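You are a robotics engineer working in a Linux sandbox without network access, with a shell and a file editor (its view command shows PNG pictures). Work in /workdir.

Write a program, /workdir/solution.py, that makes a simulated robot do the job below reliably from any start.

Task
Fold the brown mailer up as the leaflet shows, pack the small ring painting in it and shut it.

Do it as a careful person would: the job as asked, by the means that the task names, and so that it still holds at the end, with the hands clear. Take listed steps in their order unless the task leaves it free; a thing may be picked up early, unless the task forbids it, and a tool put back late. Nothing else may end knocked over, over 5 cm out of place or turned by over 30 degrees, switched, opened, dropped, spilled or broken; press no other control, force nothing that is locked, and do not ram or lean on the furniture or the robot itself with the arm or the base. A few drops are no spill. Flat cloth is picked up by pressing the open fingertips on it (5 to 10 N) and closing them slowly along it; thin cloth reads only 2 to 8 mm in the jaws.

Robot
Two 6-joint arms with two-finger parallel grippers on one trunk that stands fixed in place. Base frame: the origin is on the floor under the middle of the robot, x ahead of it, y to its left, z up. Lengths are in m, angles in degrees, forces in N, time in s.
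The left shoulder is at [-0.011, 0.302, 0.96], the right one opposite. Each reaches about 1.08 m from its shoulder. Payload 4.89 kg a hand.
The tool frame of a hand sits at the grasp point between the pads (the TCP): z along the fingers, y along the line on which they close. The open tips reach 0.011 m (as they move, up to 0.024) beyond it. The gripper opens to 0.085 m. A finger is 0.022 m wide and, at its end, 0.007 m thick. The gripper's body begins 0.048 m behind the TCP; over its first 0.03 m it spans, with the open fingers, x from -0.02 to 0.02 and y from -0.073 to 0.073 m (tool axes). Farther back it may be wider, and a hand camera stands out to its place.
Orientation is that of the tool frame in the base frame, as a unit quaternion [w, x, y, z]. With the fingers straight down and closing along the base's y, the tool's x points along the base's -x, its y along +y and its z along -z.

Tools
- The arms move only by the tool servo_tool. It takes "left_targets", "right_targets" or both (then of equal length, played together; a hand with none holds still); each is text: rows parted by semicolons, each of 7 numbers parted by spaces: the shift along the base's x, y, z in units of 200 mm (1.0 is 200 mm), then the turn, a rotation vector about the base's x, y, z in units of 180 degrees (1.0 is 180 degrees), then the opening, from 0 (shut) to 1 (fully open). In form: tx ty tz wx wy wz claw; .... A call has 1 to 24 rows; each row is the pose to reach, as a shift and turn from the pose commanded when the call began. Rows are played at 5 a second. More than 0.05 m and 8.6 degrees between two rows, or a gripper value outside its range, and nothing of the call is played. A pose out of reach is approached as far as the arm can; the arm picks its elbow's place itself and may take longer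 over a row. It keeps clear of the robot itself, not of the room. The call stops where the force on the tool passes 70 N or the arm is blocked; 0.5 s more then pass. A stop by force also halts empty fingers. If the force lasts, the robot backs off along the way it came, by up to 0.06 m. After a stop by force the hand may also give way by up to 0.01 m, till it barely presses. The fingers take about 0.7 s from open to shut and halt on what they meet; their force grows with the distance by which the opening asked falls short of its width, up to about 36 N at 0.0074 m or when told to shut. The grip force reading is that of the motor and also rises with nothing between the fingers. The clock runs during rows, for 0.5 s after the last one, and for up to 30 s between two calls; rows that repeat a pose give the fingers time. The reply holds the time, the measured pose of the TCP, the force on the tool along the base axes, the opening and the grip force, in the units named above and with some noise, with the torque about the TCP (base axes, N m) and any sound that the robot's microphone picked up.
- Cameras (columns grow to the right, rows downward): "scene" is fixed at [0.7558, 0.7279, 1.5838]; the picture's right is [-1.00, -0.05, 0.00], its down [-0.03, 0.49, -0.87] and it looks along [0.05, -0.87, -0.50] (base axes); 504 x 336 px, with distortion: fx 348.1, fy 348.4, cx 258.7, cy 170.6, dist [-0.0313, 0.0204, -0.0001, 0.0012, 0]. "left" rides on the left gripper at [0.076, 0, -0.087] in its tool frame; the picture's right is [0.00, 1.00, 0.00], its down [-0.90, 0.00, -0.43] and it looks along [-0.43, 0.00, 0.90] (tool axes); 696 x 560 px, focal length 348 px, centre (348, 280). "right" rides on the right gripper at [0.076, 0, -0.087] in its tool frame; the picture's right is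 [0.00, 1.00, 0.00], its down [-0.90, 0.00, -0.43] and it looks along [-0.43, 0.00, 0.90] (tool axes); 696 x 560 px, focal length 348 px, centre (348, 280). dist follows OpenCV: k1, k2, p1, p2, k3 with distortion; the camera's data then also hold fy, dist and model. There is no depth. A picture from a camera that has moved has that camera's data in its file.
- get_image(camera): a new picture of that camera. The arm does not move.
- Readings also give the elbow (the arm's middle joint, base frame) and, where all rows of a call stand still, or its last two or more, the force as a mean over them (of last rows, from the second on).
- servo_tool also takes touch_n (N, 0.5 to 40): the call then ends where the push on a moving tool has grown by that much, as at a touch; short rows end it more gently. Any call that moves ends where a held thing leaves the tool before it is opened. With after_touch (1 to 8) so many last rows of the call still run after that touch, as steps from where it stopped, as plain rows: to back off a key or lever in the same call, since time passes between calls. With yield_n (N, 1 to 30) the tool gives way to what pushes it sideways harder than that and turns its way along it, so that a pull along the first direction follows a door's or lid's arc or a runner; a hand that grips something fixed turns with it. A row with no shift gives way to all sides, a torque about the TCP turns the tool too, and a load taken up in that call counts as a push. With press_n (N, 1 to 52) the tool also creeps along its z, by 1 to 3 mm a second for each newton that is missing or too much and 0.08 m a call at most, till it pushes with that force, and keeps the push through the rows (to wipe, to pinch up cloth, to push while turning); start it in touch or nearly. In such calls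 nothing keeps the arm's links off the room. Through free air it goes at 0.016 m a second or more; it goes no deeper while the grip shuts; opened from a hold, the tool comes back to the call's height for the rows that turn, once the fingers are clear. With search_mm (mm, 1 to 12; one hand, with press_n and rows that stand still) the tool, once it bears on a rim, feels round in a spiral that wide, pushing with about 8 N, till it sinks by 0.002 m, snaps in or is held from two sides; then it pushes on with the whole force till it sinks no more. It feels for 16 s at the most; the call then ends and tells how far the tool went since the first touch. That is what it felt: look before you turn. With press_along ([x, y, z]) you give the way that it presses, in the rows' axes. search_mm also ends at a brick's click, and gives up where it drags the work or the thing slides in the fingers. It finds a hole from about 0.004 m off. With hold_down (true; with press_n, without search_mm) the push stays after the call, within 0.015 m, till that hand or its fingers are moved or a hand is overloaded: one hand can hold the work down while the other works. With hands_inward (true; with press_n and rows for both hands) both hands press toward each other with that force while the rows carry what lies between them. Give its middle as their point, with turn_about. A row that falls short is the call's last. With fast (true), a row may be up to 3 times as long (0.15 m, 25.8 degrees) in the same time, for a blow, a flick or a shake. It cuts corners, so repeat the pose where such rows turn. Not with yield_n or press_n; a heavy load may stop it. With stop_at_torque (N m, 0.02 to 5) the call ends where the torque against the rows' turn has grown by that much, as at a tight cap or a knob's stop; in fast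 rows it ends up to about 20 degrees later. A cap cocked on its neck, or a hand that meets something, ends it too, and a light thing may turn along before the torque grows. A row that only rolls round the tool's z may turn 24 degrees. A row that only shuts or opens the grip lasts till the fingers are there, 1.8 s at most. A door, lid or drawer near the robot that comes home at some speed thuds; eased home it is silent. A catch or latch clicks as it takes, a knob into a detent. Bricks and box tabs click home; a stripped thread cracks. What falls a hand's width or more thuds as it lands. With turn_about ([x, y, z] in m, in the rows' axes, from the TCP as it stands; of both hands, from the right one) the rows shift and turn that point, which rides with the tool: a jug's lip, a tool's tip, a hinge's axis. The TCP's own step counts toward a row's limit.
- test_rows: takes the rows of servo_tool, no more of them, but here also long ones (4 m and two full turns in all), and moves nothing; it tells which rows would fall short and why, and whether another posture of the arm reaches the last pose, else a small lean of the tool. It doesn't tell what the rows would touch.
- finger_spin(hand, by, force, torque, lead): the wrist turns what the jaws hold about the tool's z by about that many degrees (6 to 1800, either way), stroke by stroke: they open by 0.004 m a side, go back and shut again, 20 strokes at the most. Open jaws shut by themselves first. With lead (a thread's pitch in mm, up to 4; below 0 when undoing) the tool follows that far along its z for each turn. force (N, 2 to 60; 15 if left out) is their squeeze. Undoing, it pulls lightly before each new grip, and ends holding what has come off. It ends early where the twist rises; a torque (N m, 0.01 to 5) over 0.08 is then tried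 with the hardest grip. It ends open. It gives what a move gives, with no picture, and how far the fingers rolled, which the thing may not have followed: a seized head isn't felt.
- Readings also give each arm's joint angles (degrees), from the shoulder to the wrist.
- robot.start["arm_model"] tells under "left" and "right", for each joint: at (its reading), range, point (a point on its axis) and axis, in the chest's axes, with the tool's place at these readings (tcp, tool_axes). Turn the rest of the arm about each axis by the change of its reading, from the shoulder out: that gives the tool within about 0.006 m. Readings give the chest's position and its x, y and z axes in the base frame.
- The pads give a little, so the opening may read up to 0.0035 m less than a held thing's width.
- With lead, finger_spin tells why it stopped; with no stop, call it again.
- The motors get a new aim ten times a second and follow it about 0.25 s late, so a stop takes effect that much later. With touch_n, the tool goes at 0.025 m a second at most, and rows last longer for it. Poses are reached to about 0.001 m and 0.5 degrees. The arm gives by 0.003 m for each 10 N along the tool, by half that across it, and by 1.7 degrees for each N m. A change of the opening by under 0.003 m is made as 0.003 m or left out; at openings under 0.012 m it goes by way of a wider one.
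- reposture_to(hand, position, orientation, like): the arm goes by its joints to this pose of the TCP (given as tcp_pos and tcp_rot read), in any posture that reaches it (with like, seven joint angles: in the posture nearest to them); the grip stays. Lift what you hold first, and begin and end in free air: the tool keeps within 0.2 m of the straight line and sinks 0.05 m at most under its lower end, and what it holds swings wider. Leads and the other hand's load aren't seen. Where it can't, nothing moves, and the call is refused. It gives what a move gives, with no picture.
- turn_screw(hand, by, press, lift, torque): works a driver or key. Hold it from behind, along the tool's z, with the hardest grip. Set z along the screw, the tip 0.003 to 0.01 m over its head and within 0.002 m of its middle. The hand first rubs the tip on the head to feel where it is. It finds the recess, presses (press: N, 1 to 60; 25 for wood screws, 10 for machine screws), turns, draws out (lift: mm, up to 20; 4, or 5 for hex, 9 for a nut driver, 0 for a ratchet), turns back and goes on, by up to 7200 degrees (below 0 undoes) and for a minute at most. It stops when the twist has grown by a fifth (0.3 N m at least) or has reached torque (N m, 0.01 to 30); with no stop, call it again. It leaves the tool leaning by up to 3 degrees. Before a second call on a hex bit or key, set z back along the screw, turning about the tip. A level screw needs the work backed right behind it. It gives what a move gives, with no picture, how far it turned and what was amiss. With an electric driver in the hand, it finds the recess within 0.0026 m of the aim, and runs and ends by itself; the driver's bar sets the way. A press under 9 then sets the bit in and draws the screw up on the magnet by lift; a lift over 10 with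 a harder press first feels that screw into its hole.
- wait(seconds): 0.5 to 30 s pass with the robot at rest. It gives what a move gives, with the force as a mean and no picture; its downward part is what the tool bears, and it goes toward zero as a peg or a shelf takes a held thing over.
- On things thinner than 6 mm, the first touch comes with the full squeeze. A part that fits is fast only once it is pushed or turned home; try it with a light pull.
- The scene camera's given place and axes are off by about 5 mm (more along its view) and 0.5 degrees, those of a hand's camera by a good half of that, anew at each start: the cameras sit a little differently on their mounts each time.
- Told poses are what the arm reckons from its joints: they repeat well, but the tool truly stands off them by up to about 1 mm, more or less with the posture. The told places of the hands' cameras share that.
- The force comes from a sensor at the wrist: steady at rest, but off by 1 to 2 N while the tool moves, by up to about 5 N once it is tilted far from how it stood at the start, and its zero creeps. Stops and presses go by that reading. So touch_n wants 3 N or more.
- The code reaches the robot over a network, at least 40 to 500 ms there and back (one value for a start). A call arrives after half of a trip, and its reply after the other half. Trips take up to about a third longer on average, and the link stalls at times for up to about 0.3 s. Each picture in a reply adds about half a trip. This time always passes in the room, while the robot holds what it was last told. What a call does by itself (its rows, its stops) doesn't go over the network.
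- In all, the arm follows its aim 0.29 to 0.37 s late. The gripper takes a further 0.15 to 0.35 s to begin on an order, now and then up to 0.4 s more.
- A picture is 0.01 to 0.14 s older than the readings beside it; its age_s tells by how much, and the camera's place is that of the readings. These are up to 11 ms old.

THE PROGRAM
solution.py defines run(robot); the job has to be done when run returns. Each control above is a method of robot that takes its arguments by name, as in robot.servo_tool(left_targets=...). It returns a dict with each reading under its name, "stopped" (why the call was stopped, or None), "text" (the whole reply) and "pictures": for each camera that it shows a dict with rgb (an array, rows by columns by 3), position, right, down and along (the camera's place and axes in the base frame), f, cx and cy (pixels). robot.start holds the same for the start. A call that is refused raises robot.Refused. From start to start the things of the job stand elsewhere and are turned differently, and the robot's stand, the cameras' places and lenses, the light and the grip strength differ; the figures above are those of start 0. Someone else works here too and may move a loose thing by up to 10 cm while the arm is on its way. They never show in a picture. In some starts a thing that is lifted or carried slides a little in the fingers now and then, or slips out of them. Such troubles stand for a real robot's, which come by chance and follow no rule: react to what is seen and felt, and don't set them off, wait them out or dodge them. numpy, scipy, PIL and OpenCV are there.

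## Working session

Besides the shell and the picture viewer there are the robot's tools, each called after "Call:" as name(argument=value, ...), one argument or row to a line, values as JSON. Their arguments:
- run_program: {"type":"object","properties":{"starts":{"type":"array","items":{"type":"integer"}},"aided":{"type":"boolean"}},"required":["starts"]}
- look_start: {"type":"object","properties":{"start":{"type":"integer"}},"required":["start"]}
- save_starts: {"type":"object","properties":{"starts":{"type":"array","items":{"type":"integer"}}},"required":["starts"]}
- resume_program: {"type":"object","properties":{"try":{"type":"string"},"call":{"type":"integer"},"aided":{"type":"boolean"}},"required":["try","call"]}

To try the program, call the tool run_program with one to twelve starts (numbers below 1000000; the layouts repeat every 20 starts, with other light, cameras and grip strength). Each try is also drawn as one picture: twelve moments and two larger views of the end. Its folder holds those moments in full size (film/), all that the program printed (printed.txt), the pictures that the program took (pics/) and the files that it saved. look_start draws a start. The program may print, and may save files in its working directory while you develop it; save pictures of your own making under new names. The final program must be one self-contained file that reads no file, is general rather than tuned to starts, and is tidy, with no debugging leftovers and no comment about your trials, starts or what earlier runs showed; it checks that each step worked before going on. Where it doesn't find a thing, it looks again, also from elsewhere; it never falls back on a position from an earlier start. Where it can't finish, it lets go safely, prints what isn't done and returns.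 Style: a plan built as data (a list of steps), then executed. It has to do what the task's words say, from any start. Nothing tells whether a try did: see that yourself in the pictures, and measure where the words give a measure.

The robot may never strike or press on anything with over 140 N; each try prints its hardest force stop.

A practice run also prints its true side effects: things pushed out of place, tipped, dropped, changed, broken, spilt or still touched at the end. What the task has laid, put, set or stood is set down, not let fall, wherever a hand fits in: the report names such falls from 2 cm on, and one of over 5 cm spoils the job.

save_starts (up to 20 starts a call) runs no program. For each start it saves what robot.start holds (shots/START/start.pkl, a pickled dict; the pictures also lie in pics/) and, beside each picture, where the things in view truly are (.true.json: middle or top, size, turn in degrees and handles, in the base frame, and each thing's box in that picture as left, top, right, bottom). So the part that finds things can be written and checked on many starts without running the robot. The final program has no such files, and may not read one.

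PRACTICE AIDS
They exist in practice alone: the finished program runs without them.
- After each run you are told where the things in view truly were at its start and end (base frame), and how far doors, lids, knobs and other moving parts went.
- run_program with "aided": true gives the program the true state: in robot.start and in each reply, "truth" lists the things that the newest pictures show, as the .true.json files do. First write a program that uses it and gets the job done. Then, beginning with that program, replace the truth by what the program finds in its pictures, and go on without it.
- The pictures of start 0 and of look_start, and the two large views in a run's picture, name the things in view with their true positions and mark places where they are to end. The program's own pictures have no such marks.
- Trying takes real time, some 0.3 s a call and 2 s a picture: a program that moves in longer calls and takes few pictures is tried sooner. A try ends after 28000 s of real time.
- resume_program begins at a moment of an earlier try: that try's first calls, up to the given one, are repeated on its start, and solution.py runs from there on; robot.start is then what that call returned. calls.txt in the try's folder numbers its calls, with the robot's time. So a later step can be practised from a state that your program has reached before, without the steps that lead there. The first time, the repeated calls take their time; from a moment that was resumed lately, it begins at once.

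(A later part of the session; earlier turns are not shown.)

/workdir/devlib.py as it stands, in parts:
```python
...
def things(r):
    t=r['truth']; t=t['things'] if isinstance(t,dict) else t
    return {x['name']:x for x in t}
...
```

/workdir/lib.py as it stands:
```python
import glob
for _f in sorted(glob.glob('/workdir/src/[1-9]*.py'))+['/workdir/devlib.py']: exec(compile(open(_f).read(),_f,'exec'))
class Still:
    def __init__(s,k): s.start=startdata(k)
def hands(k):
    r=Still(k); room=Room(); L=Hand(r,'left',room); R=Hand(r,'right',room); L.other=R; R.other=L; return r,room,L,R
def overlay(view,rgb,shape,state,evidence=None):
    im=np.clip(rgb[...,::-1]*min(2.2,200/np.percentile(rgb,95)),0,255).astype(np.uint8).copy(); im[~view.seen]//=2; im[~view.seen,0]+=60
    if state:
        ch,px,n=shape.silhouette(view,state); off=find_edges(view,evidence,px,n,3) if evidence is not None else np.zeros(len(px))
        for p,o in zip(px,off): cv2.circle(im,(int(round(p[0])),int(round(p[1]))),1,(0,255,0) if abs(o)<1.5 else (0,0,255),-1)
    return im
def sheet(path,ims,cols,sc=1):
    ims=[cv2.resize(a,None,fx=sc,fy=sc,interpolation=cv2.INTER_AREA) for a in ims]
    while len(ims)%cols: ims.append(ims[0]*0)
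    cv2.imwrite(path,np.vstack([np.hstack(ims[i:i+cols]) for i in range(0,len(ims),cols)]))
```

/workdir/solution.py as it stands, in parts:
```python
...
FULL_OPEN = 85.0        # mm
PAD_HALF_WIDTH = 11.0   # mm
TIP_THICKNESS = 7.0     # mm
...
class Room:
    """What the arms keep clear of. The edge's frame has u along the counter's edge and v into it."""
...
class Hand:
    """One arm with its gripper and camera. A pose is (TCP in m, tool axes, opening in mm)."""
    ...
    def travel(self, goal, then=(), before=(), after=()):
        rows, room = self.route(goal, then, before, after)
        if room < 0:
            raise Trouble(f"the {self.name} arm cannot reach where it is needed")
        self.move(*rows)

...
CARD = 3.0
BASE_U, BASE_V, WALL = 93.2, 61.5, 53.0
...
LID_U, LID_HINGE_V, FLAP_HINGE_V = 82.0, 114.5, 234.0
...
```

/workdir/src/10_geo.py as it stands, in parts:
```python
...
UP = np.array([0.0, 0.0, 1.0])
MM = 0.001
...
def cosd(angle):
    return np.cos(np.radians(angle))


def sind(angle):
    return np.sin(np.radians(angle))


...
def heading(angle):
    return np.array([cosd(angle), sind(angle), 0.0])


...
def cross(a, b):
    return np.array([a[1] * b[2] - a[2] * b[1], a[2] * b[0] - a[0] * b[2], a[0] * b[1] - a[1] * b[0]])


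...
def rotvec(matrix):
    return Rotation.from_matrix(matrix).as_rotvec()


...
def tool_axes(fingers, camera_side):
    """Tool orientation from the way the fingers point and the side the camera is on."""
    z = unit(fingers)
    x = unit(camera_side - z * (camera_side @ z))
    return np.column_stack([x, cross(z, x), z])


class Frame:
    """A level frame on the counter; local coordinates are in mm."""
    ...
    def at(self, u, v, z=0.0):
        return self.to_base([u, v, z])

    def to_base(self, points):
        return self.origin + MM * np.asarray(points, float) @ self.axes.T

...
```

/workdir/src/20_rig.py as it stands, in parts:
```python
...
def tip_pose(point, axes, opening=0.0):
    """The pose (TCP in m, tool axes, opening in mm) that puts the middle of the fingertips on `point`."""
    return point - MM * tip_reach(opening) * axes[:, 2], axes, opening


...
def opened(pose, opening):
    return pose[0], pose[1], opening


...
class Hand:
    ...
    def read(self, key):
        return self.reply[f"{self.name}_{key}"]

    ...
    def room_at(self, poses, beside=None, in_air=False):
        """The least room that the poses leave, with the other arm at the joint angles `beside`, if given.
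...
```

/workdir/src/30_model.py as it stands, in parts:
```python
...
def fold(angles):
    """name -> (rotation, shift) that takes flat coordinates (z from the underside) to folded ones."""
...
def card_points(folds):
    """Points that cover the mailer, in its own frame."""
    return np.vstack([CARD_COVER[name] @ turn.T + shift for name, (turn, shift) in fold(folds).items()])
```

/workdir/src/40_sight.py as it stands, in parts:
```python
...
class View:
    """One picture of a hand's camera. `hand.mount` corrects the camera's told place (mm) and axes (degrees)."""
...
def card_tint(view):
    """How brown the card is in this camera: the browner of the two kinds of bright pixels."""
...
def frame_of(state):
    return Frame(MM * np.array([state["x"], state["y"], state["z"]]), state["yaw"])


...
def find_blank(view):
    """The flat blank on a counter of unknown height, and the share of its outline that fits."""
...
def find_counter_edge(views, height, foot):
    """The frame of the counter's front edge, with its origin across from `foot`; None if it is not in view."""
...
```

```bash
cd /workdir && cat > src/50_poses.py <<'EOF'


# ---------------------------------------------------------------- poses of the hands

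ENDS = {"front": -1, "back": 1}
WALL_OVERFOLD, EAR_OVERFOLD, WING_OVERFOLD = 143.0, 145.0, 150.0    # card springs back by about 60 degrees
PAINTING_LEAN = (-41.0, 72.0)   # v of its lower edge, and its angle, when it leans on the front wall


def dipping(way, pitch):
    """The unit vector that points `pitch` degrees below the level direction `way`."""
    return way * cosd(pitch) - UP * sind(pitch)


def vantage(target, azimuth, slant, span):
    """The camera `span` mm from the target, which it sees above the open fingers."""
    inward = -heading(azimuth)
    axes = tool_axes(dipping(inward, 108 - slant), -inward)
    return target - MM * span * dipping(inward, 90 - slant) - axes @ CAMERA_PLACE, axes, FULL_OPEN


def pinch(box, panel, folds, spot, way, camera, lift=0.0):
    """The pads on both faces of a panel. The tips' `spot` and the fingers' `way` are given on the flat blank."""
    turn, shift = fold(folds)[panel]
    axes = box.axes @ turn @ tool_axes(heading(way), camera * heading(way + 90))
    return tip_pose(box.to_base(turn @ [*spot, CARD / 2] + shift + lift * UP), axes)


def ear_pinch(box, wall, angle):
    """The ear on side +1 is the handle by which a wall is folded."""
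    end = ENDS[wall]
    return pinch(box, wall, {wall: angle}, (116, 85 * end), 180 + 30 * end, end, lift=1.0)


def floor_hold(box, side, height):
    """The shut fingers over the box's floor, leaning away from `side`, where the other hand works."""
    return tip_pose(box.at(-38 * side, -10, height), tool_axes(dipping(side * box.u, 70), -side * box.u))


def sweep(hinge, radius, angle, pitch, gap):
    """Where the shut fingertips, dipping by `pitch`, push an upright tab that has turned in by `angle`."""
    along, normal = np.array([cosd(angle), -sind(angle)]), np.array([sind(angle), cosd(angle)])
    stand_off = CARD / 2 + gap + PAD_HALF_WIDTH * abs(normal[1]) + TIP_THICKNESS * sind(pitch) * normal[0]
    return hinge + radius * along + stand_off * normal


def ear_push(box, side, end, angle, gap=0.0):
    u, v = sweep((90, BASE_V + 1), 42, angle, 42, gap)
    return tip_pose(box.at(side * u, end * v, 13), tool_axes(dipping(-side * box.u, 42), -box.v))


def ear_keep(box, side, u, height, opening):
    """Each finger on top of one ear of this side: pressed and drawn in, they pull both walls upright."""
    return tip_pose(box.at(side * u, 0, height), tool_axes(dipping(-side * box.u, 85), side * box.u), opening)


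KEEP_DRAW = [(92, 55, 78), (84, 52.5, 68), (74, 50.5, 60), (74, 44, 60)]


def side_pose(box, side, u, height, pitch, opening=0.0):
    """At a side wall, with the pad's end of the lower, or outer, finger at `u` and `height`."""
    inward = -side * box.u
    middle = box.at(side * u, -8, height) + MM * opening / 2 * dipping(inward, pitch - 90)
    return tip_pose(middle, tool_axes(dipping(inward, pitch), -box.v), opening)


def side_roll(box, side):
    """From under the side panel: raise the outer wall, then tip the hand till the inner wall hangs in the box."""
    poses = [side_pose(box, side, *stage) for stage in ((220, -12, 0), (200, -20, -2), (170, -27, -5), (135, -25, -8))]
    for angle in range(0, 91, 10):
        pitch = -8 + 8 * min(angle, 60) / 60
        under = CARD / 2 + TIP_THICKNESS * abs(cosd(angle + pitch))
        poses.append(side_pose(box, side, BASE_U + 40 * cosd(angle) + under * sind(angle),
                               CARD / 2 + 40 * sind(angle) - under * cosd(angle), pitch))
    poses += [side_pose(box, side, 95, 38, 0, opening) for opening in (15, 30, 45)]
    return poses + [side_pose(box, side, 95, 38, pitch, 45) for pitch in np.arange(7.5, 91, 7.5)]


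def side_squeeze(box, side):
    """Shut the fingers on the double wall while they sink along it."""
    stages = ((37, 15), (30, 11), (24, 9), (19, 9), (14, 9.5), (9, 10), (5, 10))
    return [side_pose(box, side, 95, height, 90, opening) for opening, height in stages for _ in range(2)]


def painting_grip(middle, along, up, tilt, opening=0.0):
    """The pads on the painting's faces near its top; the hand leans by `tilt` toward the end that `along` points to."""
    axes = tool_axes(-up * cosd(tilt) - along * sind(tilt), up * sind(tilt) - along * cosd(tilt))
    return opened(tip_pose(middle + MM * (min(38, tilt) * along + 27 * up), axes, PAINTING_THICKNESS), opening)


def leaning_grip(box, side, v, angle, lift, tilt, opening=0.0):
    """That grip when the painting's lower edge is `lift` mm over the floor at `v` and it leans to the front."""
    up, face = dipping(-box.v, -angle), dipping(box.v, angle - 90)
    middle = box.at(0, v, CARD + lift) + MM * (PAINTING_HEIGHT * up + PAINTING_THICKNESS * face) / 2
    return painting_grip(middle, side * box.u, up, tilt, opening)


def painting_descent(box, side):
    """The painting's upper edge rests on one pad and slides down it while the hand comes upright."""
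    poses = []
    for v, angle, pitch, opening, overlap in ((44, 45, 48, 21, 17), (46, 40, 57, 29, 14), (48, 34, 67, 37, 11),
                                              (50, 28, 76, 45, 9), (52, 22, 83, 52, 7), (53, 17, 87, 57, 5),
                                              (58, 12, 90, 62, 2)):
        edge = box.at(0, v, CARD) + MM * PAINTING_HEIGHT * dipping(-box.v, -angle)
        fingers, across = dipping(box.v, pitch), dipping(box.v, pitch - 90)
        poses.append(tip_pose(edge + MM * (overlap * fingers + opening / 2 * across),
                              tool_axes(fingers, -side * box.u), opening))
    return poses


UPRIGHT = {"front": 90.0, "back": 90.0}
WING_STYLES = {1: (25, 45), -1: (10, 15)}   # side -> the holding hand's lean and the pushing hand's dip


def lid_hold(box, side):
    """The upright lid held from above, leaning away from the wing on `side`."""
    return pinch(box, "lid", UPRIGHT, (-15 * side, 223), -90 + side * WING_STYLES[side][0], -side)


def wing_push(box, side, angle, gap=0.0):
    pitch = WING_STYLES[side][1]
    u, v = sweep((LID_U, BASE_V), 31, angle, pitch, gap)
    return tip_pose(box.at(side * u, v, 120), tool_axes(dipping(-side * box.u, pitch), -box.v))


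def tray_hold(box):
    return pinch(box, "front", UPRIGHT, (-42, -93), 60, 1)


def flap_pinch(box, lid, flap):
    return pinch(box, "flap", {**UPRIGHT, "lid": lid, "flap": flap}, (0, FLAP_HINGE_V + 10), -90, 1)


def roof_points(box, lid, flap):
    """Where the rear fingertip meets the lid, and the front one the flap, from outside."""
    placed = fold({**UPRIGHT, "lid": lid, "flap": flap})
    return [box.to_base(placed[name][0] @ [0, FLAP_HINGE_V + way, 0] + placed[name][1])
            for name, way in (("lid", -46), ("flap", 28))]


def roof_pose(box, lid, flap):
    """The open fingers astride the flap's crease: their opening sets the flap's angle, their place the lid's."""
    rear, front = roof_points(box, lid, flap)
    return tip_pose((rear + front) / 2, tool_axes(cross(front - rear, box.u), box.u),
                    np.linalg.norm(rear - front) / MM)


def one_finger(box, point, finger, pitch, opening):
    """The rear (-1) or front (+1) fingertip on `point`, the hand dipping toward the front."""
    return tip_pose(point - finger * MM * opening / 2 * dipping(-box.v, pitch - 90),
                    tool_axes(dipping(-box.v, pitch), box.u), opening)


def lid_tuck(box):
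    """Catch the flap, bend it under the lid and bring the lid down till the flap is behind the front wall."""
    caught = [one_finger(box, roof_points(box, lid, flap)[1], 1, pitch, 70)
              for lid, flap, pitch in ((0, 55, 66), (14, 62, 62))]
    bent = [roof_pose(box, *angles) for angles in
            ((22, 75), (24, 90), (25, 105), (26, 122), (45, 122), (65, 122), (77, 120))]
    freed = [one_finger(box, roof_points(box, 77, 90)[0], -1, *stage) for stage in ((98, 54), (90, 70))]
    return caught + bent + freed
EOF
cat > exp/p1.py <<'EOF'
from lib import *
import old.lib_cmp as _ if False else None
EOF
cat > exp/p1.py <<'EOF'
import lib as N, numpy as np, glob
O={}
for f in sorted(glob.glob('/workdir/old/src1/[1-3]*.py'))+['/workdir/exp/common.py']: exec(open(f).read(),O)
b=N.Frame([0.6,-0.2,0.911],20); bo=O['Frame']([0.6,-0.2,0.911],20)
def c(n,p,q): print('%-12s'%n,'dp %.2f'%(np.linalg.norm(p[0]-q[0])*1000),'dr %.2f'%np.degrees(np.linalg.norm(N.rotvec(p[1]@q[1].T))),'do %.1f'%(p[2]-q[2]))
for w,e in N.ENDS.items(): c('ear',N.ear_pinch(b,w,60),O['ear_pose'](bo,1,e,60,lift=1))
c('push',N.ear_push(b,-1,1,70,3),O['ear_push_pose'](bo,-1,1,70,off=3))
c('keep',N.ear_keep(b,-1,80,50,60),O['keep_pose'](bo,-1,80,50,60,5))
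c('side',N.side_pose(b,-1,95,38,30,45),O['side_pose'](bo,-1,95,38,30,45))
a=40;pitch=-8+8*40/60;sind,cosd=N.sind,N.cosd; n=np.array([sind(a),-cosd(a)]); bb=np.array([-sind(pitch),cosd(pitch)])
cc=np.array([93.2,1.5])+40*np.array([cosd(a),sind(a)])+n*(1.5+7*abs(n@bb))
c('arc',N.side_roll(b,1)[8],O['side_pose'](bo,1,cc[0],cc[1],pitch,0))
C,u=O['leaning'](bo,-41,72,3); c('lean',N.leaning_grip(b,1,-41,72,3,45),O['grip_on'](C,bo.u,u,45,0))
c('lower',N.painting_descent(b,1)[2],O['lowering'](bo,48,34,67,37,11,-1))
for s,l,p in ((1,25,45),(-1,10,15)):
    c('lid',N.lid_hold(b,s),O['lid_pinch_pose'](bo,-s*15,-s*l,-s,0)); c('wing',N.wing_push(b,s,50,2),O['wing_push_pose'](bo,s,50,p,-1,off=2))
c('tray',N.tray_hold(b),O['tray_hold_pose'](bo,0,0,-42,30,33))
c('flap',N.flap_pinch(b,-10,70),O['flap_pose'](bo,-10,70))
T=N.lid_tuck(b)
c('front',T[1],O['front_pose'](bo,14,62,62,70,28)); c('roof',T[4],O['roof_pose'](bo,25,105,d=46,s=28)); c('rear',T[-2],O['rear_pose'](bo,77,98,54))
EOF
ls old/src1; ./py exp/p1.py
```

```text
10_geo.py
20_rig.py
30_model.py
ear          dp 0.00 dr 0.00 do 0.0
ear          dp 0.00 dr 0.00 do 0.0
push         dp 0.37 dr 0.00 do 0.0
keep         dp 0.00 dr 0.00 do 0.0
side         dp 0.00 dr 0.00 do 0.0
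arc          dp 0.42 dr 0.00 do 0.0
lean         dp 0.00 dr 0.00 do 0.0
lower        dp 0.00 dr 0.00 do 0.0
lid          dp 0.00 dr 0.00 do 0.0
wing         dp 0.00 dr 0.00 do 0.0
lid          dp 0.00 dr 0.00 do 0.0
wing         dp 0.00 dr 0.00 do 0.0
tray         dp 0.00 dr 0.00 do 0.0
flap         dp 0.00 dr 0.00 do 0.0
front        dp 0.00 dr 0.00 do 0.0
roof         dp 42.49 dr 180.00 do -0.0
rear         dp 0.00 dr 0.00 do 0.0
```

```bash
cd /workdir && sed -i 's/cross(front - rear, box.u)/cross(box.u, front - rear)/; s/abs(cosd(angle + pitch))/abs(cosd(angle - pitch))/' src/50_poses.py && ./py exp/p1.py | grep -E "roof|arc"
cat > exp/s1.py <<'EOF'
def run(robot):
    room=Room(); L=Hand(robot,'left',room); R=Hand(robot,'right',room); L.other=R; R.other=L
    LOG=[]
    def log(pic,r): LOG.append(dict(pic=dict(pic),truth=r.get('truth'),L={k:v for k,v in L.reply.items() if k.startswith('left_')},R={k:v for k,v in R.reply.items() if k.startswith('right_')})); pickle.dump(LOG,open('log.pkl','wb'))
    pic=robot.start['pictures']['right']; log(pic,robot.start)
    v=View(pic,R); R.brown=card_tint(v); st,share=find_blank(v)
    E=room.edge=find_counter_edge([v],st['z']*MM,L.arm.base); box=frame_of(st); mid=box.to_base(BLANK_MIDDLE)
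    room.things['mailer']=box.to_base(card_points({}))
    for along,az in ((200,-90),(0,0),(-220,-90),(0,-180)):
        target=mid+MM*along*E.u
        for turn,slant in sorted(itertools.product(range(-90,91,15),(18,30,42)),key=lambda o:abs(o[0])+3*o[1]):
            p=vantage(target,E.yaw+az+turn,slant,430)
            if R.room_at([p],L.joints,in_air=True)>5:
                R.travel(p,settle=1); r=robot.get_image(camera='right'); log(r['pictures']['right'],r); print(along,az,turn,slant,R.reply['t']); break
EOF
cat > mk.sh <<'EOF'
#!/bin/bash
# mk.sh [exp.py] : sources + development helpers (+ experiment)
cd /workdir; cat src/[1-9]*.py devlib.py "$@" > solution.py; python3 -m py_compile solution.py
EOF
./mk.sh exp/s1.py
```

```text
arc          dp 0.00 dr 0.00 do 0.0
roof         dp 0.00 dr 0.00 do -0.0
```

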